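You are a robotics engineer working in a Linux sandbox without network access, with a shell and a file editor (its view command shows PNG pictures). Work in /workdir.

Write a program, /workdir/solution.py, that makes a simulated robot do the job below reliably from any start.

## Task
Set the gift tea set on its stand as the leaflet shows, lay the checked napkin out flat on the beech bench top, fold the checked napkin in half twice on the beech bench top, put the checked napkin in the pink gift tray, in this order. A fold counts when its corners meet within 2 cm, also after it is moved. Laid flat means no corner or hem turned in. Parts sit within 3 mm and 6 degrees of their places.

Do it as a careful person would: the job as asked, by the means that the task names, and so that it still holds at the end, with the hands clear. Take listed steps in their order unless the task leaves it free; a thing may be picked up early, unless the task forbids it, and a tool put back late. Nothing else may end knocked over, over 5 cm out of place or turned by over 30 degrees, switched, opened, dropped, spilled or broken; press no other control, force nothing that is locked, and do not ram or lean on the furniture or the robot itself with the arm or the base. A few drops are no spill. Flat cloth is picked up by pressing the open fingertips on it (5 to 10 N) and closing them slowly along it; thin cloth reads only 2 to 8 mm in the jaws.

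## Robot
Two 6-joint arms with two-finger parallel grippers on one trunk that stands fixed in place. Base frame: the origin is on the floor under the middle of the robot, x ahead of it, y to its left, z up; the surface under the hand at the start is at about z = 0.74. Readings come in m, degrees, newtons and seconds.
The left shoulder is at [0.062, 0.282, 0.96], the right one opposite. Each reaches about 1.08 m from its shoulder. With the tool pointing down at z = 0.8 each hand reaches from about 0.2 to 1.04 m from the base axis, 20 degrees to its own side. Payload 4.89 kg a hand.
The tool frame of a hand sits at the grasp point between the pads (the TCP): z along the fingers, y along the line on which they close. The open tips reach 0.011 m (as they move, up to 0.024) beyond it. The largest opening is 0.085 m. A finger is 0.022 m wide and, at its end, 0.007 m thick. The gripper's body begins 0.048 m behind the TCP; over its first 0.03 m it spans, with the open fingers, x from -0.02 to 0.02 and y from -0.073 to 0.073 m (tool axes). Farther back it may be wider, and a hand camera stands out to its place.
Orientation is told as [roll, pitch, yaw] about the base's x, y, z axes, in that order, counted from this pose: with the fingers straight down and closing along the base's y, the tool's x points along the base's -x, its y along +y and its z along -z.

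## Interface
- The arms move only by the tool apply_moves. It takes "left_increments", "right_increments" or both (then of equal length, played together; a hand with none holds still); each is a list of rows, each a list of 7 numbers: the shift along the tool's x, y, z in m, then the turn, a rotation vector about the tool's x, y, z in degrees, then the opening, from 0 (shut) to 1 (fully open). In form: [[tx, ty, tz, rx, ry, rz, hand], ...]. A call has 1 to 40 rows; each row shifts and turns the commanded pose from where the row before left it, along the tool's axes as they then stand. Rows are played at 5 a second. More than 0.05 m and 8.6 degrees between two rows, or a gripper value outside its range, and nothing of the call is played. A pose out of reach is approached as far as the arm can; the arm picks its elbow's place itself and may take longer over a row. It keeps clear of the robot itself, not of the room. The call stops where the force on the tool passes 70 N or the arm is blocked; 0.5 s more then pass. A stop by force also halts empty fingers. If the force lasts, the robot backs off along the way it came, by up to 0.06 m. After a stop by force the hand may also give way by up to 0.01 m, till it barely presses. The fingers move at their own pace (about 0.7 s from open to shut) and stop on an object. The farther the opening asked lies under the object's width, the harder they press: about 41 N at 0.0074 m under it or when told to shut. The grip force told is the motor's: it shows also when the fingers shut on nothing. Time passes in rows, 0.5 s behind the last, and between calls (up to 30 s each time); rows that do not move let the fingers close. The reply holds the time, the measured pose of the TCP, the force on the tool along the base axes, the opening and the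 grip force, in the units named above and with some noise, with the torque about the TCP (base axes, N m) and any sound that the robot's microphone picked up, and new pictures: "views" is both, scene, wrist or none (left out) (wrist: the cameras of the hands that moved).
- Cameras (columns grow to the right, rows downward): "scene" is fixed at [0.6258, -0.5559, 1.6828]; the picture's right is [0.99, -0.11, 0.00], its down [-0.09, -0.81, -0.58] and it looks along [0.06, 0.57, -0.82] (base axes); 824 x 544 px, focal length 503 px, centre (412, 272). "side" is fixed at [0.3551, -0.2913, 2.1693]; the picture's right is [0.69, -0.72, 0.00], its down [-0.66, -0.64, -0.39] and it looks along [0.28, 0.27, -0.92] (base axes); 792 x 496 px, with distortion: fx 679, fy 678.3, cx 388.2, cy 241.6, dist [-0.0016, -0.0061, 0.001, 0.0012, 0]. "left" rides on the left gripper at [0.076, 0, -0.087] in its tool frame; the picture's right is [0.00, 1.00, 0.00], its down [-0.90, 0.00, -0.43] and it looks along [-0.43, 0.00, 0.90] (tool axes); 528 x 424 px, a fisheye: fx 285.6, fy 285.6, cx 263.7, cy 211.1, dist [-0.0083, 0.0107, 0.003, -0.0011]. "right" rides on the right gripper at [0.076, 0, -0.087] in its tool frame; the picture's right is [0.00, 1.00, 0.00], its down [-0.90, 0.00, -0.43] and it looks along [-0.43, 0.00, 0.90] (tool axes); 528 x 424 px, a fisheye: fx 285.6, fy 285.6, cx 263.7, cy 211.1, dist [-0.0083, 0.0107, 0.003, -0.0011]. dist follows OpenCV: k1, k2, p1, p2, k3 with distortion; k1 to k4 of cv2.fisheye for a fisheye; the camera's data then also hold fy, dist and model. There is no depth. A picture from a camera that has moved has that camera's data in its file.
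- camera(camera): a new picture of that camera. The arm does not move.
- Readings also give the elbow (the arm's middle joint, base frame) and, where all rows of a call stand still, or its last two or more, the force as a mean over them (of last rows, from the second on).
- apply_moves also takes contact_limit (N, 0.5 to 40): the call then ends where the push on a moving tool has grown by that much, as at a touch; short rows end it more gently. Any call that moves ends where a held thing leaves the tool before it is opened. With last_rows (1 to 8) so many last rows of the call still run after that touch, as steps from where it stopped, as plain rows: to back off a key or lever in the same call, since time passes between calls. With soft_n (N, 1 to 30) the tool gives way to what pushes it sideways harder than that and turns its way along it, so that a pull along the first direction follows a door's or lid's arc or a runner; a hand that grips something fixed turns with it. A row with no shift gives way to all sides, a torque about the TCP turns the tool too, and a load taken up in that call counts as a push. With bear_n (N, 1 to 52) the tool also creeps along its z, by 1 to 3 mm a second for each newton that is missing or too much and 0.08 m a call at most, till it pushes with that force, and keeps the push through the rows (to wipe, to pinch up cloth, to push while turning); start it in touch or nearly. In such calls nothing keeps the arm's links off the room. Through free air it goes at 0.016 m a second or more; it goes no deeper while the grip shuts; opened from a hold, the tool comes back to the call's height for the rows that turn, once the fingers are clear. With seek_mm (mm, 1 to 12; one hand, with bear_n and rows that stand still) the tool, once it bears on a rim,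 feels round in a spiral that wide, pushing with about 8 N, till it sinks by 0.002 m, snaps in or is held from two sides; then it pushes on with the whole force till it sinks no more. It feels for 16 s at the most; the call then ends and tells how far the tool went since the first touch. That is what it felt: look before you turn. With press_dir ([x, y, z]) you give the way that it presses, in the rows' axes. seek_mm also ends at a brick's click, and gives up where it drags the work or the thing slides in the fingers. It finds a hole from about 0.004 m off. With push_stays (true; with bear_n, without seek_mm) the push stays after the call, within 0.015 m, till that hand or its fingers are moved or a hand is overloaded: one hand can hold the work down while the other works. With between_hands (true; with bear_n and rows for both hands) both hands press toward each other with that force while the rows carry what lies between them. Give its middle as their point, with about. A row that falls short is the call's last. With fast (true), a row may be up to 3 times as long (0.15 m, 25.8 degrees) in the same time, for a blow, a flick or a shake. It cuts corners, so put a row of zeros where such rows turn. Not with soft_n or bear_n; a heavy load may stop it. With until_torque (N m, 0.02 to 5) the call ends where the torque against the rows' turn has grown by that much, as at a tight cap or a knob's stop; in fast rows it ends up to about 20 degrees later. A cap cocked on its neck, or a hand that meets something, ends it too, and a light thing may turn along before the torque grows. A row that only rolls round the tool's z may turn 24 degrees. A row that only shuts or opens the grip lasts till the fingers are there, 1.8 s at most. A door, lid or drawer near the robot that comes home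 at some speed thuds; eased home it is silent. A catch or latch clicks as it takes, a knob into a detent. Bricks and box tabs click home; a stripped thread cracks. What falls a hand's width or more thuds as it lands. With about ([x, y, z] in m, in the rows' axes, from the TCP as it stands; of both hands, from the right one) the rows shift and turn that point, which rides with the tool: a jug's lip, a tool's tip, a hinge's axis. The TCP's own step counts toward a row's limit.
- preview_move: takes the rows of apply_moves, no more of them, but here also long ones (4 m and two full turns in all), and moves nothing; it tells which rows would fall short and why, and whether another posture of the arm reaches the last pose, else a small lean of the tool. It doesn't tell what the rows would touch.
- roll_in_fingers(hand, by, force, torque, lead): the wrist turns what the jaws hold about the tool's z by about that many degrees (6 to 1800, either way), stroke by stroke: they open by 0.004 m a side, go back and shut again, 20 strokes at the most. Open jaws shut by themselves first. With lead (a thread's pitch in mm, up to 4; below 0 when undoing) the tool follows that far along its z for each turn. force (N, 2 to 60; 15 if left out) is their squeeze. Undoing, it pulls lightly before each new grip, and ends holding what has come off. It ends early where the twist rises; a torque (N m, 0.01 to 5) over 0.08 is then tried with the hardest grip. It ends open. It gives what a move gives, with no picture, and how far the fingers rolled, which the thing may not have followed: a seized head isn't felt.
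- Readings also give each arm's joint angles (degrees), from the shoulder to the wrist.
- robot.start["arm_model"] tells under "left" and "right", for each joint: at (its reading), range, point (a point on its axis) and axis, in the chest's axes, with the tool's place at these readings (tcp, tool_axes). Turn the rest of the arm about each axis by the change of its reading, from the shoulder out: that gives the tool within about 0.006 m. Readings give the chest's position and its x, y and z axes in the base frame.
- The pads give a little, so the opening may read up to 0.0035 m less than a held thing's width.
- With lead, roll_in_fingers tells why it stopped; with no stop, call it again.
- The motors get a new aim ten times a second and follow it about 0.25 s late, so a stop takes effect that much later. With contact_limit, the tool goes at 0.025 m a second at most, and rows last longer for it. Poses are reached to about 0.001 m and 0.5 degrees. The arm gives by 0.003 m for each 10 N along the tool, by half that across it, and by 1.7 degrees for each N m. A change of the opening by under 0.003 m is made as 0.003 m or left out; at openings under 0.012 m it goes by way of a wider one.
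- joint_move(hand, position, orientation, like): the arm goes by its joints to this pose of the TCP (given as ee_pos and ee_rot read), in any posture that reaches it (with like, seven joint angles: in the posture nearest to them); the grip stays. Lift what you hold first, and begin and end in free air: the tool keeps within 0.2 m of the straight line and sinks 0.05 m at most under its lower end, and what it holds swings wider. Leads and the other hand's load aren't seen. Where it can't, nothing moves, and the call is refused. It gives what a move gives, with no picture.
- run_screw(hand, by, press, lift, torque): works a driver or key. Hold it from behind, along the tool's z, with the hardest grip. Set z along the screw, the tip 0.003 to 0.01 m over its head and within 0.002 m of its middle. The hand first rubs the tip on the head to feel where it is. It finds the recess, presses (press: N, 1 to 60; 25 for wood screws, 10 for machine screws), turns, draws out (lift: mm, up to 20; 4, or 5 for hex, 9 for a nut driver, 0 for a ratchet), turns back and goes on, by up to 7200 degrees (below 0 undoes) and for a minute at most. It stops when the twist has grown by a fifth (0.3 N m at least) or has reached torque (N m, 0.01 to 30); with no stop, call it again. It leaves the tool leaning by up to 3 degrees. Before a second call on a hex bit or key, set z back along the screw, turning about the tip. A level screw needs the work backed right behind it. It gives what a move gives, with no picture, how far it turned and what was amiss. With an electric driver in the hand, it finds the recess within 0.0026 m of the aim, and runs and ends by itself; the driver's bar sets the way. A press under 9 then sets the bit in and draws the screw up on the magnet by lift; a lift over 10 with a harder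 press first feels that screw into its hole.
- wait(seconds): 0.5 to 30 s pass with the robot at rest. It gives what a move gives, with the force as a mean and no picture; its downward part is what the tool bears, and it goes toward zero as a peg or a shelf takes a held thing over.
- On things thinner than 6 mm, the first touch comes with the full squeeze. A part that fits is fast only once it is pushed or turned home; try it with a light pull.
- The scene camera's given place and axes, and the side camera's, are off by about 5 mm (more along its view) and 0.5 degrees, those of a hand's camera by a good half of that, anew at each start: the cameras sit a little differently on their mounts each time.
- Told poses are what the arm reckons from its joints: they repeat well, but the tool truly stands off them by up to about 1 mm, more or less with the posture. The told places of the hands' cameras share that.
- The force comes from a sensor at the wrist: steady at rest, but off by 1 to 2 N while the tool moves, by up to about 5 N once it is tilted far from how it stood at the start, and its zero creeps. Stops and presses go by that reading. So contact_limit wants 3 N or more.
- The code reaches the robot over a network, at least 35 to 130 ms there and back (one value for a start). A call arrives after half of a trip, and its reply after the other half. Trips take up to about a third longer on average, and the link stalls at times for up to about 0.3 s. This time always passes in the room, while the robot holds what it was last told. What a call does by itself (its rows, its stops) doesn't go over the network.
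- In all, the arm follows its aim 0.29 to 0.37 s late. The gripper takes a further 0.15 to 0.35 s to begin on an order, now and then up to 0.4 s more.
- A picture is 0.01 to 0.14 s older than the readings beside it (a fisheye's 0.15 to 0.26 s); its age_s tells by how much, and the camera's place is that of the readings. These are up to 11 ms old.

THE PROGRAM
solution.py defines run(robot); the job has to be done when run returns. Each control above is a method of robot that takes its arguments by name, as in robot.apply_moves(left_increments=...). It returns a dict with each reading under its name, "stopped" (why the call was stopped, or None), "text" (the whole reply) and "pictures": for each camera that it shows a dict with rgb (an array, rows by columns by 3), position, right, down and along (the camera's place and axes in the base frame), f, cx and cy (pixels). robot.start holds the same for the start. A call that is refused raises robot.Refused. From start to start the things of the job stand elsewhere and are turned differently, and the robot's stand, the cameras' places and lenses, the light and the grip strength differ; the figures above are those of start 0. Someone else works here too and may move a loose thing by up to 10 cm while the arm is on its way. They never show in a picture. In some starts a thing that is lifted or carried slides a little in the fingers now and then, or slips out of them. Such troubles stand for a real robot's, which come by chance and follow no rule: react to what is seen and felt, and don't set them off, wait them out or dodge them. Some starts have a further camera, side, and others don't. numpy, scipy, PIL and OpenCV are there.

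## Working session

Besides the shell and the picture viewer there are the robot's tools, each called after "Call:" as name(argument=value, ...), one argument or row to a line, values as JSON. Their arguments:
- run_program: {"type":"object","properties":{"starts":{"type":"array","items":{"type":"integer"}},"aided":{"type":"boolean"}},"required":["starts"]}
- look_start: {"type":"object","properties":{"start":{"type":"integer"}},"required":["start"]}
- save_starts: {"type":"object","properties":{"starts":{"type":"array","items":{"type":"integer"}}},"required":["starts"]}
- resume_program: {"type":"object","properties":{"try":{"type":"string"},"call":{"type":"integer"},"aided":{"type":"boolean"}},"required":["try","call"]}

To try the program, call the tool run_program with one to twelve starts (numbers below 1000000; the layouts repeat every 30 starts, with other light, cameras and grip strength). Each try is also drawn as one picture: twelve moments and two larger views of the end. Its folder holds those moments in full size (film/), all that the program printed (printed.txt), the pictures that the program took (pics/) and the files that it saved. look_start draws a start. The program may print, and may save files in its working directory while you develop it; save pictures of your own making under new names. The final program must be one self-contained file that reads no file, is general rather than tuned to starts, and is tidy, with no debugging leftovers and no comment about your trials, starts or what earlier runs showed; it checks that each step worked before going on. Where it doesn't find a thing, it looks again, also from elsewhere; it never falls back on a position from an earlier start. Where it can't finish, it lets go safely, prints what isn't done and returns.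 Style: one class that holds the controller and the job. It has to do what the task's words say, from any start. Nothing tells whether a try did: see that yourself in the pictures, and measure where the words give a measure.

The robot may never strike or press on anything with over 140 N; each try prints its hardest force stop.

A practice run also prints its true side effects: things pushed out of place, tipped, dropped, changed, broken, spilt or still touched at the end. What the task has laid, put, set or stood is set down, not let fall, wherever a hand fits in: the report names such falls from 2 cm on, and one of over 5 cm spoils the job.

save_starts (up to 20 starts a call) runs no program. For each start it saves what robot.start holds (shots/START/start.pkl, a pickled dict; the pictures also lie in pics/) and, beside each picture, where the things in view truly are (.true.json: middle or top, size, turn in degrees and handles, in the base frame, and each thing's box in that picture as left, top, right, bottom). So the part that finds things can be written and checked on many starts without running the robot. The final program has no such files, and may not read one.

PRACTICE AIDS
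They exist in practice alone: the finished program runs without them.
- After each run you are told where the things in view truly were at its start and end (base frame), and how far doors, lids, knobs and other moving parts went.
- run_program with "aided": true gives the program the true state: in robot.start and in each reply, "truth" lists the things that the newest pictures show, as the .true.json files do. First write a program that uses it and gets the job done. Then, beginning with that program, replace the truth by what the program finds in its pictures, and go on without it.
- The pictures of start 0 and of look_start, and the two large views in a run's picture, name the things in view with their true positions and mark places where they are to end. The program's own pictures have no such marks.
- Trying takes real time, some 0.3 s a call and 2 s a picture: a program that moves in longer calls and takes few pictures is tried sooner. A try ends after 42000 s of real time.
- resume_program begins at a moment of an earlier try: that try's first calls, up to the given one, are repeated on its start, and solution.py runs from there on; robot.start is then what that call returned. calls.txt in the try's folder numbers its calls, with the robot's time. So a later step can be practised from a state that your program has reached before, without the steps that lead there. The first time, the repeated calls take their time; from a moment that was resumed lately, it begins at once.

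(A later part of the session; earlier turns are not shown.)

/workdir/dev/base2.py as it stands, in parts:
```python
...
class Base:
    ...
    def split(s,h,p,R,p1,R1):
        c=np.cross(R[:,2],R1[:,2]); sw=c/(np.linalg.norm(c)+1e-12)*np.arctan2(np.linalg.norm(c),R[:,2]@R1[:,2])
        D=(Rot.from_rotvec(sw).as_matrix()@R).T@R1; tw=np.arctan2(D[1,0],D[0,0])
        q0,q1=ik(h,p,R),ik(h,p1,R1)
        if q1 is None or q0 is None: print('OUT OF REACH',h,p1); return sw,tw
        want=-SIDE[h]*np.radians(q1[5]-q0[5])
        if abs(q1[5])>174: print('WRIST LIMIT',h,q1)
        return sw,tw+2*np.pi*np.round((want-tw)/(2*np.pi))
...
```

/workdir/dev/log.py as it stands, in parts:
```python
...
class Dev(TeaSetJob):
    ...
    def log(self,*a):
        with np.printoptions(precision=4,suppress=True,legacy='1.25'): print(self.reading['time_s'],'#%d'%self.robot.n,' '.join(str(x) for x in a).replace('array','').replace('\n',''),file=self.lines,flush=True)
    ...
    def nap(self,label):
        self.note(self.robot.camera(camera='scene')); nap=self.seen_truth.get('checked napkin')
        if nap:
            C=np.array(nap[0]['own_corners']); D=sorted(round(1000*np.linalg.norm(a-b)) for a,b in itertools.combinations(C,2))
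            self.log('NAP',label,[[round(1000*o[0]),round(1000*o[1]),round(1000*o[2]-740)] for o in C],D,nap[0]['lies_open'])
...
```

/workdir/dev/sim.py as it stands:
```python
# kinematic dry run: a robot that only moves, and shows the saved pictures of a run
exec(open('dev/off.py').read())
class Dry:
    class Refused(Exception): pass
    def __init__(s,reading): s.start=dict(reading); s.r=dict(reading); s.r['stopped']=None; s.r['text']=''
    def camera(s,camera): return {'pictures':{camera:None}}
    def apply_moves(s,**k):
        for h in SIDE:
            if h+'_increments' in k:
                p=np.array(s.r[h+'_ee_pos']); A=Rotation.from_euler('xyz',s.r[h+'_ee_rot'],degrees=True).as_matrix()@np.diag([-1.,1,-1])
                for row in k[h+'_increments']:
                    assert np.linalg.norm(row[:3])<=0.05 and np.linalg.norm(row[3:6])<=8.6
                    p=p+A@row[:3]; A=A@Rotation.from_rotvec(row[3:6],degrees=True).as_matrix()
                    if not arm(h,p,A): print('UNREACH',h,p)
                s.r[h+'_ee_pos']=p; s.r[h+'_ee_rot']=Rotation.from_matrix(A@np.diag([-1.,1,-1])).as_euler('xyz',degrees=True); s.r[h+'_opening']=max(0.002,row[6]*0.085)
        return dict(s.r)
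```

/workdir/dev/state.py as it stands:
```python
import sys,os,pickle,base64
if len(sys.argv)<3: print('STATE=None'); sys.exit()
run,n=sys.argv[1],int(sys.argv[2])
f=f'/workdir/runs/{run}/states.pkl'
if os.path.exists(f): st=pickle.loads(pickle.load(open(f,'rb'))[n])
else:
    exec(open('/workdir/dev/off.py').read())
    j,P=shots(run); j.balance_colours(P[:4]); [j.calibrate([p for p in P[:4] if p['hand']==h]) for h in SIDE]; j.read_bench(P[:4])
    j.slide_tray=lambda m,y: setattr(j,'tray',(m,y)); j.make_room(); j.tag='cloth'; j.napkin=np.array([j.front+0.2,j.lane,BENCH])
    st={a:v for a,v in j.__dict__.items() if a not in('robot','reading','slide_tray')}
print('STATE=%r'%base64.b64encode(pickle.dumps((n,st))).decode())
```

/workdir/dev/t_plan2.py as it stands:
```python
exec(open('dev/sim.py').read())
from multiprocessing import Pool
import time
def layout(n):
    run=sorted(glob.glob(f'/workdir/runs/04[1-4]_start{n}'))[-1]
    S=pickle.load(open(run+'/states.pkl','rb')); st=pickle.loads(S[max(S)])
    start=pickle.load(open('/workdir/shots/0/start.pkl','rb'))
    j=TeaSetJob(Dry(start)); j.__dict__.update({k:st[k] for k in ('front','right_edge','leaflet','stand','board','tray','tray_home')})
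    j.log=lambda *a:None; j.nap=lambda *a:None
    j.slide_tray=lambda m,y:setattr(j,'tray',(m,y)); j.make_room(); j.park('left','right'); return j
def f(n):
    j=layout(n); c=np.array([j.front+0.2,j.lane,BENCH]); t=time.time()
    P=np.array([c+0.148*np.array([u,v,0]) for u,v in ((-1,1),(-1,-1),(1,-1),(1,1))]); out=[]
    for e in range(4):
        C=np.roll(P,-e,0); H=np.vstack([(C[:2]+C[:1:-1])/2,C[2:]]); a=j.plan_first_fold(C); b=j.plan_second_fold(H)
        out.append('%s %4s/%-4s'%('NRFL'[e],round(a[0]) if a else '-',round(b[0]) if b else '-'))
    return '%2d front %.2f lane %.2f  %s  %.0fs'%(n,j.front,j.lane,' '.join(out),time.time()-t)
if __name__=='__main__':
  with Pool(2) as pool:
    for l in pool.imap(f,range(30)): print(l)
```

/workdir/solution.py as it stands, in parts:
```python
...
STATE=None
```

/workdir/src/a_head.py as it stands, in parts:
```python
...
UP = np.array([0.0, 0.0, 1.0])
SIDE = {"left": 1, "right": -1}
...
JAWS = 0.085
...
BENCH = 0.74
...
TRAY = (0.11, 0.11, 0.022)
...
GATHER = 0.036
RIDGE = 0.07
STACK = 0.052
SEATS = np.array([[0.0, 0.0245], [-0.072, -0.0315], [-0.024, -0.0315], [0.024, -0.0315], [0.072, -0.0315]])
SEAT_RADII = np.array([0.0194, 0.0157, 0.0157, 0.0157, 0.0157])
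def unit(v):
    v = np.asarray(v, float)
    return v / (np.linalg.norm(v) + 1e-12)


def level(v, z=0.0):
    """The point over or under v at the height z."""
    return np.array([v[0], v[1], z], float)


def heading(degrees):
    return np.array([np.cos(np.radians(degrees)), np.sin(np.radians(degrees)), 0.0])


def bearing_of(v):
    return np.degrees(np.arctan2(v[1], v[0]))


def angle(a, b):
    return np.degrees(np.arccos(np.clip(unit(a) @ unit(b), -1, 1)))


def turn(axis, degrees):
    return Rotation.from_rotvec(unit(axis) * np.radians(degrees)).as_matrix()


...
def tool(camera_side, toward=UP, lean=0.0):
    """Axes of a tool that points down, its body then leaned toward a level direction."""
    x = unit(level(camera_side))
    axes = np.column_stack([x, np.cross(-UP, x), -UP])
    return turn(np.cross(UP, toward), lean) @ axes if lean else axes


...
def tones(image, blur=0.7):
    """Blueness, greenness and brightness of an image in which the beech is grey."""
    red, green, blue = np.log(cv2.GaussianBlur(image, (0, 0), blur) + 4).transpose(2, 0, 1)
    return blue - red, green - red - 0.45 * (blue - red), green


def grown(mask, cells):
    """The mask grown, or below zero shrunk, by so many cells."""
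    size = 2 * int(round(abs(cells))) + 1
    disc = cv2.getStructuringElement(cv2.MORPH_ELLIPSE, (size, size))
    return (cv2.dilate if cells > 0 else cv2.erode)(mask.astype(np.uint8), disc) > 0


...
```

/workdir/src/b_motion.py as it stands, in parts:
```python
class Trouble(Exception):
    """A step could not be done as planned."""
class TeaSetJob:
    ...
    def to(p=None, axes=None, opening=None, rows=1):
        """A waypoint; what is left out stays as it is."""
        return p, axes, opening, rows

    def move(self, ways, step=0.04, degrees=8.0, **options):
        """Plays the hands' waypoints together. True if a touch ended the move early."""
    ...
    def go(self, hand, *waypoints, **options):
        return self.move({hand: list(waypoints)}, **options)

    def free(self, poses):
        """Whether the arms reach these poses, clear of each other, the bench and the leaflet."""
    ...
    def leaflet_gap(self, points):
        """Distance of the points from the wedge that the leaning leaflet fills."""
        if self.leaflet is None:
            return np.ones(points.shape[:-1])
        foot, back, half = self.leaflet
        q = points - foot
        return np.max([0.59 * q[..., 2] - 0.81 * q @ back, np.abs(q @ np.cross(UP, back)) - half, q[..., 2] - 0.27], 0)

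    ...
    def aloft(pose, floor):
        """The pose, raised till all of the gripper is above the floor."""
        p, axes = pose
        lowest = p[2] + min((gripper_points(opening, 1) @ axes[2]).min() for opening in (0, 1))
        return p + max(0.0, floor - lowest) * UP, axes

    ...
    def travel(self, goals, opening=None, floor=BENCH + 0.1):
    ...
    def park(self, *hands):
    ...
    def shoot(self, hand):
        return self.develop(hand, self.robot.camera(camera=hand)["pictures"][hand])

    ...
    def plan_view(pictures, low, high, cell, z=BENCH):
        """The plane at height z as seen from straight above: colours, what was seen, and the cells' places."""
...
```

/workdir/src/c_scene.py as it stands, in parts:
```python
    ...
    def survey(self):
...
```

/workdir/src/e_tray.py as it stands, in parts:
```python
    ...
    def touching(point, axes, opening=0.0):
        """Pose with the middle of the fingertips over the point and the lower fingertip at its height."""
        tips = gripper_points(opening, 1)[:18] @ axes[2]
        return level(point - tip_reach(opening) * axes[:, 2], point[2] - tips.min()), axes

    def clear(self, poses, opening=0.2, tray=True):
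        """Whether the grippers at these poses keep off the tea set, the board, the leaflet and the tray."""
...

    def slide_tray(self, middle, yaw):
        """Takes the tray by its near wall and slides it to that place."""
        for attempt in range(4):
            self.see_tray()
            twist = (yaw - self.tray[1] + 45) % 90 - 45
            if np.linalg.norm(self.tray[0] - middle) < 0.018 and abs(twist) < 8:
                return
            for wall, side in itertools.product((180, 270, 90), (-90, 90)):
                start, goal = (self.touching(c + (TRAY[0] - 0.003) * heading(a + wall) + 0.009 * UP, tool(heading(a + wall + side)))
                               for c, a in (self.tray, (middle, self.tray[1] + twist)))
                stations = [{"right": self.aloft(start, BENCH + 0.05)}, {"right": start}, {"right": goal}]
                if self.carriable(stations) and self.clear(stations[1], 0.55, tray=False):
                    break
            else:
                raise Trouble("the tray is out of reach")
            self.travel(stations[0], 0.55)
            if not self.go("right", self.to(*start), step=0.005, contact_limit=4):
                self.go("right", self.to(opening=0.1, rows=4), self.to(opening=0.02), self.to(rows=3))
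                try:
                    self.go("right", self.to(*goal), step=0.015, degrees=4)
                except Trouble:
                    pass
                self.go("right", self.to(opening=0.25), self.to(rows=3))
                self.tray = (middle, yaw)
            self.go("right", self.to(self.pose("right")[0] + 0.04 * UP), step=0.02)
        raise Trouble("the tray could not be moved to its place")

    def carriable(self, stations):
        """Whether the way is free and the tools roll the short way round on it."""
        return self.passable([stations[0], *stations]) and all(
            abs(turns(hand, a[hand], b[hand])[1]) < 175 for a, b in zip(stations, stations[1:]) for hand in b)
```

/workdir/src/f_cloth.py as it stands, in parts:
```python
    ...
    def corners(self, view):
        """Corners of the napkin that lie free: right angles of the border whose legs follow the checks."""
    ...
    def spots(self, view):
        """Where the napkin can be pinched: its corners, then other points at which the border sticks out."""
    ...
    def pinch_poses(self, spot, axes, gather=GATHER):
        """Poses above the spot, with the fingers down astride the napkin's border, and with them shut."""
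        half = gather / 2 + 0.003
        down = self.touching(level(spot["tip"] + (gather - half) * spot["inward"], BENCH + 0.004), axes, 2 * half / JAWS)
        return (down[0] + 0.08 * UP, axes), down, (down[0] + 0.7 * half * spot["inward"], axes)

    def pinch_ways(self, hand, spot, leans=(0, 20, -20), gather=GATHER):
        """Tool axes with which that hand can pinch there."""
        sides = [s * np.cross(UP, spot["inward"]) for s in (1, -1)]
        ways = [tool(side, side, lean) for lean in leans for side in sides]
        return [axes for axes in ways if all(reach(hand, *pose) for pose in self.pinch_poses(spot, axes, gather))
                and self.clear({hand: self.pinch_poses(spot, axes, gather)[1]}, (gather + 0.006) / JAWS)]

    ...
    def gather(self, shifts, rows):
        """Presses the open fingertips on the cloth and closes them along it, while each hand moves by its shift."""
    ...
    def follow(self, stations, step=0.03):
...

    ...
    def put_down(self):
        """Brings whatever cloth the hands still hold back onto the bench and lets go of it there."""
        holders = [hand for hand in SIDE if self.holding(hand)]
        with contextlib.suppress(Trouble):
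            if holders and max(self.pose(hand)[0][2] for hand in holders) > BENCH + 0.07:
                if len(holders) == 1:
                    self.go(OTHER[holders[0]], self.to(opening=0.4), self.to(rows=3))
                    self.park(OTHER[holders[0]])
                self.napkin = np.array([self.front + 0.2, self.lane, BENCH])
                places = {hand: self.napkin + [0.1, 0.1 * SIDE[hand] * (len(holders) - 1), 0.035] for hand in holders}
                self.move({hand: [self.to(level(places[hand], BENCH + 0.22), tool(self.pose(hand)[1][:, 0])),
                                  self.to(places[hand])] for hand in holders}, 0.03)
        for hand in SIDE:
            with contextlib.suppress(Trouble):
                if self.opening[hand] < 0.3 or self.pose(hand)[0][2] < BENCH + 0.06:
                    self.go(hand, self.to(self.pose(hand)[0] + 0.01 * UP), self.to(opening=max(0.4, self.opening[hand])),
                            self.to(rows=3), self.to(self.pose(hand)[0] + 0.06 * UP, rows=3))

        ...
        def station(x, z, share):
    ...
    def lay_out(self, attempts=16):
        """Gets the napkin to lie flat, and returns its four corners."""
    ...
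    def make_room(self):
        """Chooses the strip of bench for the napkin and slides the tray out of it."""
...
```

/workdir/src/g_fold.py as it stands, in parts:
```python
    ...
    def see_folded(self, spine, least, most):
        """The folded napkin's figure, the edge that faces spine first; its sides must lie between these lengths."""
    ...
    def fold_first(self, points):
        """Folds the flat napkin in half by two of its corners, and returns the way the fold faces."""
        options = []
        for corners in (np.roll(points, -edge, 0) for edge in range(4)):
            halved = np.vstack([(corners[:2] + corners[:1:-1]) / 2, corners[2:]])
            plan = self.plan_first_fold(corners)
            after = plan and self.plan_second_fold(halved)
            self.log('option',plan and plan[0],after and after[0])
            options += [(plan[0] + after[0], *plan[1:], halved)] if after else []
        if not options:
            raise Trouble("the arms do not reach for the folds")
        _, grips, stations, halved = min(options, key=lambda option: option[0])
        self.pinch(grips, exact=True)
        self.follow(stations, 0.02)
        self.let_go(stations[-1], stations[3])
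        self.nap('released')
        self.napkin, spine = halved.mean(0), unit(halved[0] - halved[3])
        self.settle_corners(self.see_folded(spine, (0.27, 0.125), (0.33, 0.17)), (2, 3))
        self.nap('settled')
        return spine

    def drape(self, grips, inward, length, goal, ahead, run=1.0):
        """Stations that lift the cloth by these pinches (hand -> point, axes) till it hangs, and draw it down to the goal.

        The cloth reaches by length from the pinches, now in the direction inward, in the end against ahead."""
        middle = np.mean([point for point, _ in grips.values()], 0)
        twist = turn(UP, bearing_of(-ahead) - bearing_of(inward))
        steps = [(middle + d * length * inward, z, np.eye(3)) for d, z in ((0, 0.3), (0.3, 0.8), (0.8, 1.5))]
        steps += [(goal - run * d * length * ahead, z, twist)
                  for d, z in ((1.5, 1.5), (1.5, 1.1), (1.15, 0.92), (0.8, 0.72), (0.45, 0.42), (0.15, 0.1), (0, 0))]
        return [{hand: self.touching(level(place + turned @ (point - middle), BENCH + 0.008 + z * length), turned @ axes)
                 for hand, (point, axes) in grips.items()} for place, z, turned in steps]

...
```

View /workdir/v/sc.png

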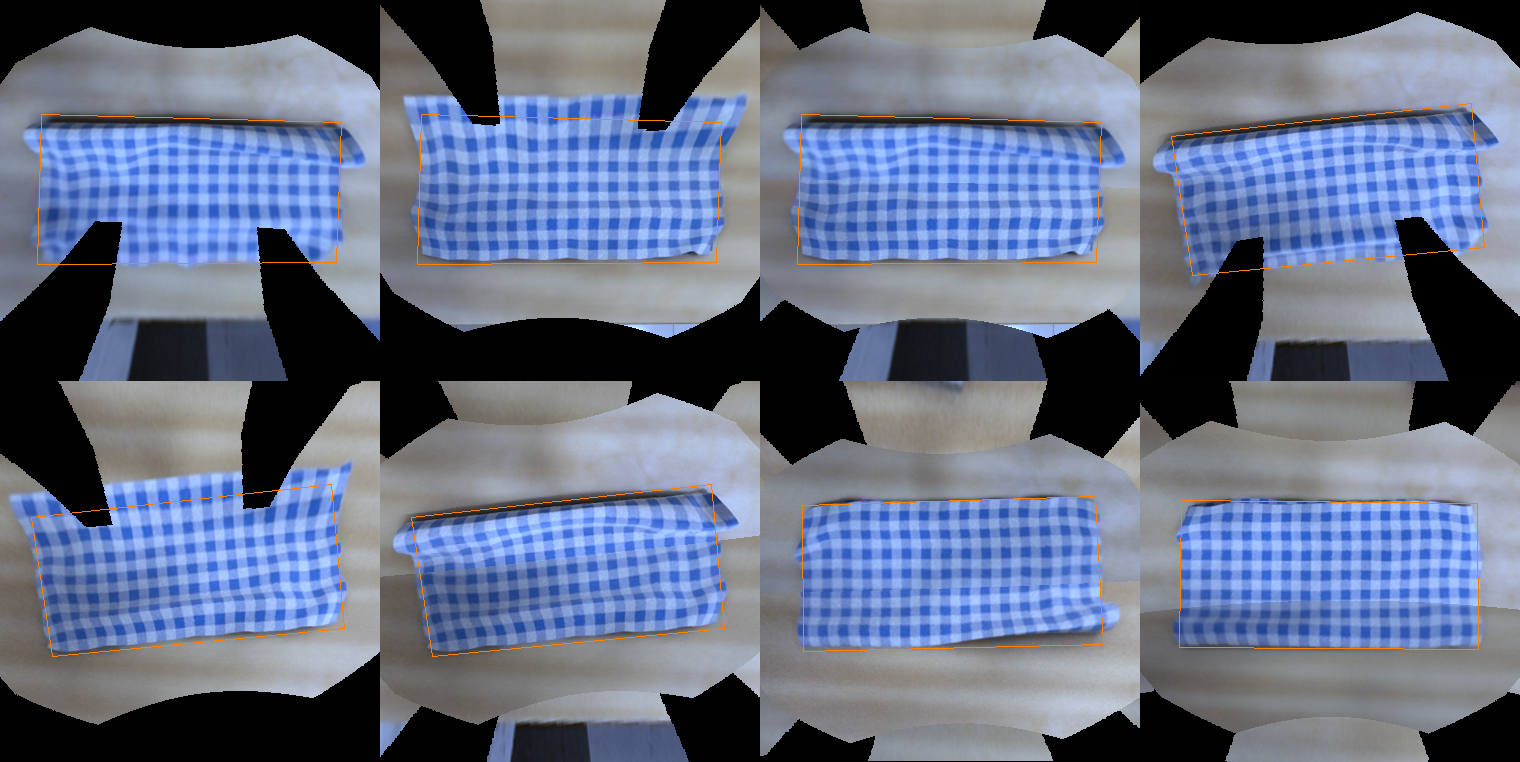

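```bash
cd /workdir && python3 - <<'E'
s=open('src/g_fold.py').read()
i=s.index('    def drape(self')
s=s[:i]+'''    def abreast(self, grips, steps):
        """Stations (x from the bench's edge, z) for these pinches (hand -> point, axes), carried side by side in the lane."""
        across = grips["left"][0] - grips["right"][0]
        twist, half = turn(UP, 90 - bearing_of(across)), np.linalg.norm(across) / 2
        return [{hand: self.touching(np.array([self.front + x, self.lane + 0.05 + SIDE[hand] * half, BENCH + z]), twist @ axes)
                 for hand, (_, axes) in grips.items()} for x, z in steps]

    @staticmethod
    def astride(spots, leans=(12, 22, 30)):
        """Costs and grips (hand -> point, axes) of hands that lean apart and close across the line between two spots."""
        line, options = unit(spots[1] - spots[0]), []
        for hands, leans, sides in itertools.product((("left", "right"), ("right", "left")), itertools.product(leans, repeat=2),
                                                     itertools.product((1, -1), repeat=2)):
            grips = {hand: (spot, tool(side * out, out, lean)) for hand, spot, out, lean, side in zip(hands, spots, (-line, line), leans, sides)}
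            twist = angle(grips["left"][0] - grips["right"][0], heading(90))
            options += [(max(leans) + 0.3 * sum(leans) + 0.1 * twist, grips)] * int(twist < 125)
        return sorted(options, key=lambda option: option[0])

    def lay_down(self, stations):
        """Draws the held fold through the stations, opens the hands with the rear fingers staying, and lifts them off."""
        self.follow(stations, 0.012)
        self.move({hand: [self.to(p + [0.012, 0, 0], opening=0.03 / JAWS, rows=3), self.to(rows=3),
                          self.to(p + [0.012, 0, 0.07], rows=4)] for hand, (p, _) in stations[-1].items()})
        self.napkin = level(sum(p for p, _ in stations[-1].values()) / 2 - [0.05, 0, 0], BENCH)

    def plan_second_fold(self, points):
        """Cost and poses of hands astride the line that halves the once folded napkin, and the stations that lift it
        by that line and draw it, doubled, over the bench's edge onto the top; or None.

        The half that will lie below is left a little longer, as it takes the outer way round the fingers."""
        a, b, c, d = points
        line = unit(c + d - a - b)
        for cost, grips in self.astride(((a + b) / 2 + 0.02 * line, (c + d) / 2 - 0.045 * line)):
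            below = np.cross(unit(grips["left"][0] - grips["right"][0]), UP)
            grips = {hand: (spot - 0.004 * below, axes) for hand, (spot, axes) in grips.items()}
            down = {hand: self.touching(level(spot, BENCH + 0.005), axes, RIDGE / JAWS) for hand, (spot, axes) in grips.items()}
            if self.free(down) and self.clear(down, RIDGE / JAWS):
                stations = [{hand: self.touching(spot + 0.17 * UP, axes) for hand, (spot, axes) in grips.items()}]
                stations += self.abreast(grips, ((0.08, 0.17), (-0.04, 0.17), (-0.04, 0.075), (0.02, 0.07), (0.08, 0.045),
                                                 (0.13, 0.015), (0.15, 0.008)))
                if all(map(self.clear, stations)) and self.carriable([down, *stations]):
                    return cost, down, stations
        return None

    def lies_at(self, points, pictures):
        """Whether the pictures show the napkin still lying between these corners."""
        image, seen, places = self.plan_view(pictures, points.min(0), points.max(0), 0.002)
        inside = np.min([(places - a) @ unit(np.cross(UP, b - a)) for a, b in zip(points, np.roll(points, -1, 0))], 0)
        bare = grown(seen & (inside > 0.015) & (tones(image)[0] < 0.2), -1)
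        self.log('wrong',bare.sum())
        return bare.sum() < 100

    def gather_at(self, points, poses, opening, shift):
        """Sets the open hands down at these poses, if the napkin still lies between the points, and gathers it."""
        self.travel({hand: (p + 0.07 * UP, axes) for hand, (p, axes) in poses.items()}, opening, BENCH + 0.07)
        if not self.lies_at(points, [self.shoot(hand) for hand in SIDE]):
            raise Trouble("the napkin is not where it was seen")
        self.move({hand: [self.to(p + 0.02 * UP), self.to(p, rows=2)] for hand, (p, _) in poses.items()}, 0.03)
        self.gather({hand: shift for hand in SIDE}, round(8 * opening))

    def fold_second(self, points):
        """Pinches a ridge across the once folded napkin, lifts it by that and lays it down doubled."""
        plan = self.plan_second_fold(points)
        if plan is None:
            raise Trouble("the arms do not reach for the second fold")
        _, down, stations = plan
        self.gather_at(points, down, RIDGE / JAWS, np.zeros(3))
        self.nap('pinched')
        self.follow(stations[:3], 0.025)
        self.nap('hanging')
        self.lay_down(stations[3:])

    def fetch_tray(self, points):
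        """Slides the tray round to just beyond the folded napkin with these corners."""
        beyond = np.array([points[:, 0].max() + TRAY[0] + 0.02, self.lane + 0.05, BENCH])
        self.park("left")
        self.slide_tray(beyond, 0.0, via=[np.array([beyond[0], self.tray[0][1], BENCH])])

    def load_tray(self, points):
        """Pinches the folded napkin's far edge, the fold, and draws it low over the tray's wall and into the tray."""
        along, inward = unit(points[1] - points[0]), unit(np.cross(UP, points[1] - points[0]))
        opening, middle = (GATHER + 0.01) / JAWS, (points[0] + points[1]) / 2 + GATHER * inward
        wall, y = self.tray[0][0] - TRAY[0] - self.front, self.tray[0][1] - self.lane - 0.05
        for _, grips in self.astride((middle - 0.043 * along, middle + 0.043 * along)):
            down = {hand: self.touching(level(spot - opening * JAWS / 2 * inward, BENCH + 0.006), axes, opening) for hand, (spot, axes) in grips.items()}
            stations = [{hand: self.touching(spot + 0.04 * UP, axes) for hand, (spot, axes) in grips.items()}]
            stations += [{hand: (p + [0, y, 0], axes) for hand, (p, axes) in station.items()} for station in
                         self.abreast(grips, ((wall, 0.042), (wall + 0.1, 0.035), (wall + 0.145, 0.016), (wall + 0.16, 0.012)))]
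            if self.free(down) and self.carriable([down, *stations]) and all(self.clear(station, tray=False) for station in stations):
                self.gather_at(points, down, opening, 0.35 * opening * JAWS * inward)
                self.nap('pinched')
                return self.lay_down(stations)
        raise Trouble("the arms do not reach from the napkin to the tray")
'''
s=s.replace("options += [(plan[0] + after[0], *plan[1:], halved)] if after else []","options += [(plan[0] + after[0] + 40 * unit(corners[0] - corners[3])[0], *plan[1:], halved)] if after else []")
open('src/g_fold.py','w').write(s)
s=open('src/e_tray.py').read()
s=s.replace('''    def slide_tray(self, middle, yaw):
        """Takes the tray by its near wall and slides it to that place."""''','''    def slide_tray(self, middle, yaw, via=(), walls=(180, 270, 90)):
        """Takes the tray by one of these walls and slides it to that place, the first time by way of the other places."""''')
s=s.replace('''            for wall, side in itertools.product((180, 270, 90), (-90, 90)):
                start, goal = (self.touching(c + (TRAY[0] - 0.003) * heading(a + wall) + 0.009 * UP, tool(heading(a + wall + side)))
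                               for c, a in (self.tray, (middle, self.tray[1] + twist)))
                stations = [{"right": self.aloft(start, BENCH + 0.05)}, {"right": start}, {"right": goal}]
                if self.carriable(stations) and self.clear(stations[1], 0.55, tray=False):
                    break''','''            places = [self.tray, *((place, self.tray[1] + twist) for place in [*via[:attempt == 0], middle])]
            for wall, side in itertools.product(walls, (-90, 90)):
                start, *way = (self.touching(c + (TRAY[0] - 0.003) * heading(a + wall) + 0.011 * UP, tool(heading(a + wall + side)))
                               for c, a in places)
                stations = [{"right": pose} for pose in (self.aloft(start, BENCH + 0.05), start, *way)]
                if self.carriable(stations) and self.clear(stations[1], 0.4, tray=False):
                    break''')
s=s.replace('self.travel(stations[0], 0.55)','self.travel(stations[0], 0.4)')
s=s.replace('''self.go("right", self.to(*goal), step=0.015, degrees=4)
                except Trouble:
                    pass
''','''self.go("right", *(self.to(*pose) for pose in way), step=0.015, degrees=4)
''').replace('''                try:
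                    self.go("right", *(''','''                with contextlib.suppress(Trouble):
                    self.go("right", *(''')
open('src/e_tray.py','w').write(s)
s=open('src/a_head.py').read().replace('STACK = 0.052\n','');open('src/a_head.py','w').write(s)
s=open('src/f_cloth.py').read()
s=s.replace('''    def pinch_ways(self, hand, spot, leans=(0, 20, -20), gather=GATHER):''','''    def pinch_ways(self, hand, spot, leans=(0, 20, -20)):''')
s=s.replace('''self.pinch_poses(spot, axes, gather))
                and self.clear({hand: self.pinch_poses(spot, axes, gather)[1]}, (gather + 0.006) / JAWS)]''','''self.pinch_poses(spot, axes))
                and self.clear({hand: self.pinch_poses(spot, axes)[1]}, 0.5)]''')
open('src/f_cloth.py','w').write(s)
E
cat > dev/m4.py <<'E'
def main(j):
    if not STATE: j.survey(); j.park('left'); j.make_room()
    j.tag='cloth'
    P=j.lay_out(12); j.log('flat',P); j.nap('flat')
    s=j.fold_first(P); P=j.see_folded(s,(0.27,0.125),(0.33,0.17))['points']
    j.fold_second(P); j.nap('second'); P=j.see_folded(heading(0),(0.1,0.1),(0.2,0.2))['points']
    j.fetch_tray(P); j.log('tray',j.tray,j.tray_home)
    j.load_tray(P); j.nap('loaded'); j.see_folded(heading(0),(0.1,0.1),(0.2,0.2)); j.park('left')
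    j.slide_tray(*j.tray_home,walls=(270,90,180)); j.park('left','right'); j.nap('end')
E
cat > dev/t_plan3.py <<'E'
exec(open('dev/t_plan2.py').read().split('def f(n)')[0])
def f(n):
    j=layout(n)
    if n==5: j.front=0.44; j.right_edge=-0.43; j.make_room()
    c=np.array([j.front+0.2,j.lane,BENCH]); t=time.time(); out=[]
    for yaw in (-8,8):
        P=np.array([c+0.148*turn(UP,yaw)@np.array([u,v,0]) for u,v in ((-1,1),(-1,-1),(1,-1),(1,1))])
        H=np.vstack([(P[:2]+P[:1:-1])/2,P[2:]]); b=j.plan_second_fold(H); out.append(round(b[0]) if b else '-')
    c=np.array([j.front+0.11,j.lane+0.05,BENCH]); P=np.array([c+0.074*np.array([u,v,0]) for u,v in ((1,-1),(1,1),(-1,1),(-1,-1))])
    del j.slide_tray; j.see_tray=lambda:None; j.shoot=lambda h:None; j.lies_at=lambda *a:True
    try:
        j.fetch_tray(P); out.append('tray gap %.3f'%min(j.leaflet_gap(j.tray[0]+np.array([[0.11,y,0.02] for y in (-0.11,0,0.11)])))); j.load_tray(P); out.append('loaded'); j.park('left'); j.slide_tray(*j.tray_home,walls=(270,90,180)); out.append('home')
    except Trouble as e: out.append(str(e))
    return '%2d front %.2f lane %.2f  %s  %.0fs'%(n,j.front,j.lane,out,time.time()-t)
with Pool(2) as pool:
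    for l in pool.imap(f,range(30)): print(l)
E
OMP_NUM_THREADS=1 python3 dev/t_plan3.py
```

```text
 0 front 0.44 lane -0.04  ['-', '-', 'tray gap 0.102', 'loaded', 'home']  1s
 1 front 0.44 lane -0.08  [56, '-', 'tray gap 0.085', 'loaded', 'home']  1s
 2 front 0.29 lane -0.09  ['-', '-', 'tray gap 0.064', 'loaded', 'home']  1s
 3 front 0.34 lane -0.05  ['-', '-', 'tray gap 0.089', 'loaded', 'home']  1s
 4 front 0.39 lane -0.10  ['-', '-', 'tray gap 0.042', 'loaded', 'home']  1s
 5 front 0.44 lane -0.04  ['-', '-', 'tray gap 0.038', 'loaded', 'home']  1s
 6 front 0.34 lane -0.11  ['-', '-', 'tray gap 0.053', 'loaded', 'home']  1s
 7 front 0.44 lane 0.00  ['-', '-', 'tray gap 0.083', 'loaded', 'home']  1s
 8 front 0.39 lane -0.06  ['-', '-', 'tray gap 0.022', 'loaded', 'home']  1s
 9 front 0.34 lane -0.20  ['-', '-', 'tray gap 0.074', 'loaded', 'home']  1s
10 front 0.34 lane -0.11  [56, 56, 'tray gap 0.118', 'loaded', 'home']  1s
11 front 0.44 lane -0.01  ['-', '-', 'tray gap 0.092', 'loaded', 'home']  1s
12 front 0.44 lane -0.20  ['-', '-', 'tray gap 0.039', 'loaded', 'home']  1s
13 front 0.44 lane -0.06  ['-', '-', 'tray gap 0.042', 'loaded', 'home']  1s
14 front 0.34 lane 0.00  ['-', '-', 'tray gap 0.106', 'loaded', 'home']  1s
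15 front 0.34 lane -0.09  ['-', '-', 'tray gap 0.072', 'loaded', 'home']  1s
16 front 0.29 lane -0.01  ['-', '-', 'tray gap 0.057', 'loaded', 'home']  1s
17 front 0.44 lane 0.00  ['-', '-', 'tray gap 0.068', 'loaded', 'home']  1s
18 front 0.39 lane -0.09  [56, '-', 'tray gap 0.033', 'loaded', 'home']  1s
19 front 0.29 lane -0.18  ['-', '-', 'tray gap 0.036', 'loaded', 'home']  1s
20 front 0.34 lane -0.10  ['-', 56, 'tray gap 0.021', 'loaded', 'home']  1s
21 front 0.44 lane -0.04  ['-', '-', 'tray gap 0.009', 'loaded', 'home']  1s
22 front 0.29 lane -0.14  ['-', '-', 'tray gap 0.068', 'loaded', 'home']  1s
23 front 0.39 lane -0.14  [56, '-', 'tray gap 0.083', 'loaded', 'home']  1s
24 front 0.44 lane -0.03  ['-', '-', 'tray gap 0.106', 'loaded', 'home']  1s
25 front 0.39 lane -0.02  ['-', '-', 'tray gap 0.041', 'loaded', 'home']  1s
26 front 0.39 lane -0.09  ['-', '-', 'tray gap 0.061', 'loaded', 'home']  1s
27 front 0.29 lane -0.16  ['-', '-', 'tray gap 0.078', 'loaded', 'home']  1s
28 front 0.34 lane -0.14  ['-', '-', 'tray gap 0.064', 'loaded', 'home']  1s
29 front 0.34 lane -0.07  ['-', '-', 'tray gap 0.054', 'loaded', 'home']  1s
```

```bash
cd /workdir && ls && wc -l src/* dev/*.py && cat mk.sh && cat src/g_fold.py
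```

```text
__pycache__
dev
lg.sh
mk.sh
mont.py
pics
runs
shots
solution.py
src
start0
truth.py
v
   225 src/a_head.py
   178 src/a_model.py
   235 src/b_motion.py
   149 src/c_scene.py
   349 src/d_tea.py
    55 src/e_tray.py
   390 src/f_cloth.py
   173 src/g_fold.py
    74 dev/base.py
    82 dev/base2.py
    23 dev/cam.py
    14 dev/e1.py
    14 dev/e10.py
    22 dev/e11.py
    26 dev/e2.py
    11 dev/e3.py
    14 dev/e4.py
    18 dev/e5.py
    35 dev/e6.py
    30 dev/e7.py
    17 dev/e8.py
    25 dev/e9.py
    35 dev/kin.py
    55 dev/log.py
    15 dev/m1.py
     4 dev/m2.py
    33 dev/m3.py
     9 dev/m4.py
     7 dev/m5.py
     5 dev/m6.py
    24 dev/off.py
    16 dev/sim.py
    11 dev/state.py
    16 dev/t_after.py
    40 dev/t_cal.py
    14 dev/t_camoff.py
     6 dev/t_col.py
    25 dev/t_dry.py
    14 dev/t_edge.py
     8 dev/t_edge2.py
     8 dev/t_edge3.py
    14 dev/t_f1.py
    14 dev/t_f2.py
    38 dev/t_fing.py
    18 dev/t_first.py
    18 dev/t_fit0.py
     9 dev/t_fit1.py
    11 dev/t_fold.py
    15 dev/t_fold2.py
    14 dev/t_fold3.py
    15 dev/t_fold4.py
    13 dev/t_folded.py
    14 dev/t_home.py
     9 dev/t_id.py
    10 dev/t_lies.py
    18 dev/t_load.py
    24 dev/t_mask.py
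    17 dev/t_noplan.py
    32 dev/t_pair.py
    19 dev/t_pair0.py
    17 dev/t_parts.py
     8 dev/t_peek.py
    26 dev/t_plan.py
    20 dev/t_plan2.py
    16 dev/t_plan3.py
    12 dev/t_rel.py
     7 dev/t_restand.py
    22 dev/t_ridge.py
    13 dev/t_sc.py
    28 dev/t_seat.py
    15 dev/t_seq.py
    49 dev/t_shape.py
    11 dev/t_stand.py
    16 dev/t_stock.py
    20 dev/t_stock2.py
     7 dev/t_survey.py
    22 dev/t_tips.py
    14 dev/t_twist.py
    21 dev/t_why.py
    16 dev/t_x4.py
     7 dev/t_yaw.py
     9 dev/tools.py
    25 dev/x1.py
    33 dev/x2.py
    18 dev/x3.py
    33 dev/x4.py
    34 dev/xx.py
  3345 total
cat src/[a-y]_*.py dev/log.py dev/$1.py > solution.py
python3 dev/state.py $2 $3 >> solution.py
python3 -m py_compile solution.py

    # ------------------------------------------------------------------ folding the napkin

    def fold_arc(self, hand, spot, axes, target, end):
        """Poses that carry a pinched corner over in an arc; the part in the fingers unrolls onto the target."""
        a, b = spot["tip"] + GATHER * spot["inward"], self.landing(target)
        arc = np.radians(np.linspace(0, 180, 9)[1:])
        turned = between(hand, self.pinch_poses(spot, axes)[2], self.touching(b, end), np.minimum(arc / 2.7, 1))
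        return [self.touching(level(a + (b - a) * (1 - np.cos(t)) / 2, BENCH + 0.008 + 0.32 * np.linalg.norm(b - a) * np.sin(t)), pose[1])
                for t, pose in zip(arc, turned)]

    @staticmethod
    def landing(target):
        return level(target["tip"] + 0.032 * target["inward"] + 0.005 * target["back"], BENCH + 0.008)

    def landing_ways(self, hand, target, outer):
        """Costs and poses of a hand that leans out over the target corner with that finger (1 or -1) below."""
        out = -target["inward"]
        ways = [(2 * (45 - lean) + abs(tilt), self.touching(self.landing(target), turn(out, tilt) @ tool(outer * np.cross(UP, out), out, lean)))
                for lean in (45, 32, 20) for tilt in (0, 15, -15, 30, -30)]
        return [(cost, pose) for cost, pose in ways
                if all(reach(hand, *station[hand]) and self.clear(station) for station in [{hand: pose}, *self.release({hand: pose})])]

    def plan_first_fold(self, points):
        """Cost, grips and stations that carry the first two corners over onto the opposite ones; or None."""
        moves = [(self.corner_of(points, a), {**self.corner_of(points, b), "back": unit(points[a] - points[b])}) for a, b in ((0, 3), (1, 2))]
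        plans = []
        for order, fingers in itertools.product((moves, moves[::-1]), itertools.product((1, -1), repeat=2)):
            starts, ends = [], []
            for hand, (spot, target), finger in zip(SIDE, order, fingers):
                starts.append([(angle(axes[:, 2], -UP), self.pinch_poses(spot, axes)[1])
                               for axes in self.pinch_ways(hand, spot, (0, 15, -15, 30, -30)) if finger * axes[:, 1] @ spot["inward"] > 0])
                ends.append(self.landing_ways(hand, target, finger))
            pairs = [sorted(((a[0] + b[0], {"left": a[1], "right": b[1]}) for a, b in itertools.product(*ways)), key=lambda pair: pair[0])
                     for ways in (starts, ends)]
            pairs = [(pair for pair in pairs[0] if self.free(pair[1])),
                     (pair for pair in pairs[1] if all(map(self.free, [pair[1], *self.release(pair[1])])))]
            pairs = [list(itertools.islice(ways, 5)) for ways in pairs]
            plans += [(a[0] + b[0], order, a[1], b[1]) for a, b in itertools.product(*pairs)]
        for cost, order, start, end in sorted(plans, key=lambda plan: plan[0]):
            grips = {hand: (spot, start[hand][1]) for hand, (spot, _) in zip(SIDE, order)}
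            arcs = [self.fold_arc(hand, *grips[hand], target, end[hand][1]) for hand, (_, target) in zip(SIDE, order)]
            stations = [dict(zip(SIDE, pair)) for pair in zip(*arcs)]
            if (all(abs(turns(hand, start[hand], end[hand])[1]) < 150 for hand in SIDE)
                    and self.carriable([start, *stations, *self.release(stations[-1]), stations[3]])):
                return cost, grips, stations
        return None

    def see_folded(self, spine, least, most):
        """The folded napkin's figure, the edge that faces spine first; its sides must lie between these lengths."""
        shape = self.quadrangle(self.see_napkin())
        if shape:
            first = np.argmax((shape["points"] + np.roll(shape["points"], -1, 0)) @ spine)
            shape.update({key: np.roll(shape[key], -first, 0) for key in ("points", "lack", "sides")})
        self.log('folded',shape and (shape['sides'],shape['lack'],round(shape['bay'],4)))
        if not shape or (shape["sides"] < np.tile(least, 2)).any() or (shape["sides"] > np.tile(most, 2)).any():
            raise Trouble("the napkin's edges do not meet")
        return shape

    def fold_first(self, points):
        """Folds the flat napkin in half by two of its corners, and returns the way the fold faces."""
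        options = []
        for corners in (np.roll(points, -edge, 0) for edge in range(4)):
            halved = np.vstack([(corners[:2] + corners[:1:-1]) / 2, corners[2:]])
            plan = self.plan_first_fold(corners)
            after = plan and self.plan_second_fold(halved)
            self.log('option',plan and plan[0],after and after[0])
            options += [(plan[0] + after[0] + 40 * unit(corners[0] - corners[3])[0], *plan[1:], halved)] if after else []
        if not options:
            raise Trouble("the arms do not reach for the folds")
        _, grips, stations, halved = min(options, key=lambda option: option[0])
        self.pinch(grips, exact=True)
        self.follow(stations, 0.02)
        self.let_go(stations[-1], stations[3])
        self.nap('released')
        self.napkin, spine = halved.mean(0), unit(halved[0] - halved[3])
        self.settle_corners(self.see_folded(spine, (0.27, 0.125), (0.33, 0.17)), (2, 3))
        self.nap('settled')
        return spine

    def abreast(self, grips, steps):
        """Stations (x from the bench's edge, z) for these pinches (hand -> point, axes), carried side by side in the lane."""
        across = grips["left"][0] - grips["right"][0]
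        twist, half = turn(UP, 90 - bearing_of(across)), np.linalg.norm(across) / 2
        return [{hand: self.touching(np.array([self.front + x, self.lane + 0.05 + SIDE[hand] * half, BENCH + z]), twist @ axes)
                 for hand, (_, axes) in grips.items()} for x, z in steps]

    @staticmethod
    def astride(spots, leans=(12, 22, 30)):
        """Costs and grips (hand -> point, axes) of hands that lean apart and close across the line between two spots."""
        line, options = unit(spots[1] - spots[0]), []
        for hands, leans, sides in itertools.product((("left", "right"), ("right", "left")), itertools.product(leans, repeat=2),
                                                     itertools.product((1, -1), repeat=2)):
            grips = {hand: (spot, tool(side * out, out, lean)) for hand, spot, out, lean, side in zip(hands, spots, (-line, line), leans, sides)}
            twist = angle(grips["left"][0] - grips["right"][0], heading(90))
            options += [(max(leans) + 0.3 * sum(leans) + 0.1 * twist, grips)] * int(twist < 125)
        return sorted(options, key=lambda option: option[0])

    def lay_down(self, stations):
        """Draws the held fold through the stations, opens the hands with the rear fingers staying, and lifts them off."""
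        self.follow(stations, 0.012)
        self.move({hand: [self.to(p + [0.012, 0, 0], opening=0.03 / JAWS, rows=3), self.to(rows=3),
                          self.to(p + [0.012, 0, 0.07], rows=4)] for hand, (p, _) in stations[-1].items()})
        self.napkin = level(sum(p for p, _ in stations[-1].values()) / 2 - [0.05, 0, 0], BENCH)

    def plan_second_fold(self, points):
        """Cost and poses of hands astride the line that halves the once folded napkin, and the stations that lift it
        by that line and draw it, doubled, over the bench's edge onto the top; or None.

        The half that will lie below is left a little longer, as it takes the outer way round the fingers."""
        a, b, c, d = points
        line = unit(c + d - a - b)
        for cost, grips in self.astride(((a + b) / 2 + 0.02 * line, (c + d) / 2 - 0.045 * line)):
            below = np.cross(unit(grips["left"][0] - grips["right"][0]), UP)
            grips = {hand: (spot - 0.004 * below, axes) for hand, (spot, axes) in grips.items()}
            down = {hand: self.touching(level(spot, BENCH + 0.005), axes, RIDGE / JAWS) for hand, (spot, axes) in grips.items()}
            if self.free(down) and self.clear(down, RIDGE / JAWS):
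                stations = [{hand: self.touching(spot + 0.17 * UP, axes) for hand, (spot, axes) in grips.items()}]
                stations += self.abreast(grips, ((0.08, 0.17), (-0.04, 0.17), (-0.04, 0.075), (0.02, 0.07), (0.08, 0.045),
                                                 (0.13, 0.015), (0.15, 0.008)))
                if all(map(self.clear, stations)) and self.carriable([down, *stations]):
                    return cost, down, stations
        return None

    def lies_at(self, points, pictures):
        """Whether the pictures show the napkin still lying between these corners."""
        image, seen, places = self.plan_view(pictures, points.min(0), points.max(0), 0.002)
        inside = np.min([(places - a) @ unit(np.cross(UP, b - a)) for a, b in zip(points, np.roll(points, -1, 0))], 0)
        bare = grown(seen & (inside > 0.015) & (tones(image)[0] < 0.2), -1)
        self.log('wrong',bare.sum())
        return bare.sum() < 100

    def gather_at(self, points, poses, opening, shift):
        """Sets the open hands down at these poses, if the napkin still lies between the points, and gathers it."""
        self.travel({hand: (p + 0.07 * UP, axes) for hand, (p, axes) in poses.items()}, opening, BENCH + 0.07)
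        if not self.lies_at(points, [self.shoot(hand) for hand in SIDE]):
            raise Trouble("the napkin is not where it was seen")
        self.move({hand: [self.to(p + 0.02 * UP), self.to(p, rows=2)] for hand, (p, _) in poses.items()}, 0.03)
        self.gather({hand: shift for hand in SIDE}, round(8 * opening))

    def fold_second(self, points):
        """Pinches a ridge across the once folded napkin, lifts it by that and lays it down doubled."""
        plan = self.plan_second_fold(points)
        if plan is None:
            raise Trouble("the arms do not reach for the second fold")
        _, down, stations = plan
        self.gather_at(points, down, RIDGE / JAWS, np.zeros(3))
        self.nap('pinched')
        self.follow(stations[:3], 0.025)
        self.nap('hanging')
        self.lay_down(stations[3:])

    def fetch_tray(self, points):
        """Slides the tray round to just beyond the folded napkin with these corners."""
        beyond = np.array([points[:, 0].max() + TRAY[0] + 0.02, self.lane + 0.05, BENCH])
        self.park("left")
        self.slide_tray(beyond, 0.0, via=[np.array([beyond[0], self.tray[0][1], BENCH])])

    def load_tray(self, points):
        """Pinches the folded napkin's far edge, the fold, and draws it low over the tray's wall and into the tray."""
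        along, inward = unit(points[1] - points[0]), unit(np.cross(UP, points[1] - points[0]))
        opening, middle = (GATHER + 0.01) / JAWS, (points[0] + points[1]) / 2 + GATHER * inward
        wall, y = self.tray[0][0] - TRAY[0] - self.front, self.tray[0][1] - self.lane - 0.05
        for _, grips in self.astride((middle - 0.043 * along, middle + 0.043 * along)):
            down = {hand: self.touching(level(spot - opening * JAWS / 2 * inward, BENCH + 0.006), axes, opening) for hand, (spot, axes) in grips.items()}
            stations = [{hand: self.touching(spot + 0.04 * UP, axes) for hand, (spot, axes) in grips.items()}]
            stations += [{hand: (p + [0, y, 0], axes) for hand, (p, axes) in station.items()} for station in
                         self.abreast(grips, ((wall, 0.042), (wall + 0.1, 0.035), (wall + 0.145, 0.016), (wall + 0.16, 0.012)))]
            if self.free(down) and self.carriable([down, *stations]) and all(self.clear(station, tray=False) for station in stations):
                self.gather_at(points, down, opening, 0.35 * opening * JAWS * inward)
                self.nap('pinched')
                return self.lay_down(stations)
        raise Trouble("the arms do not reach from the napkin to the tray")
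```

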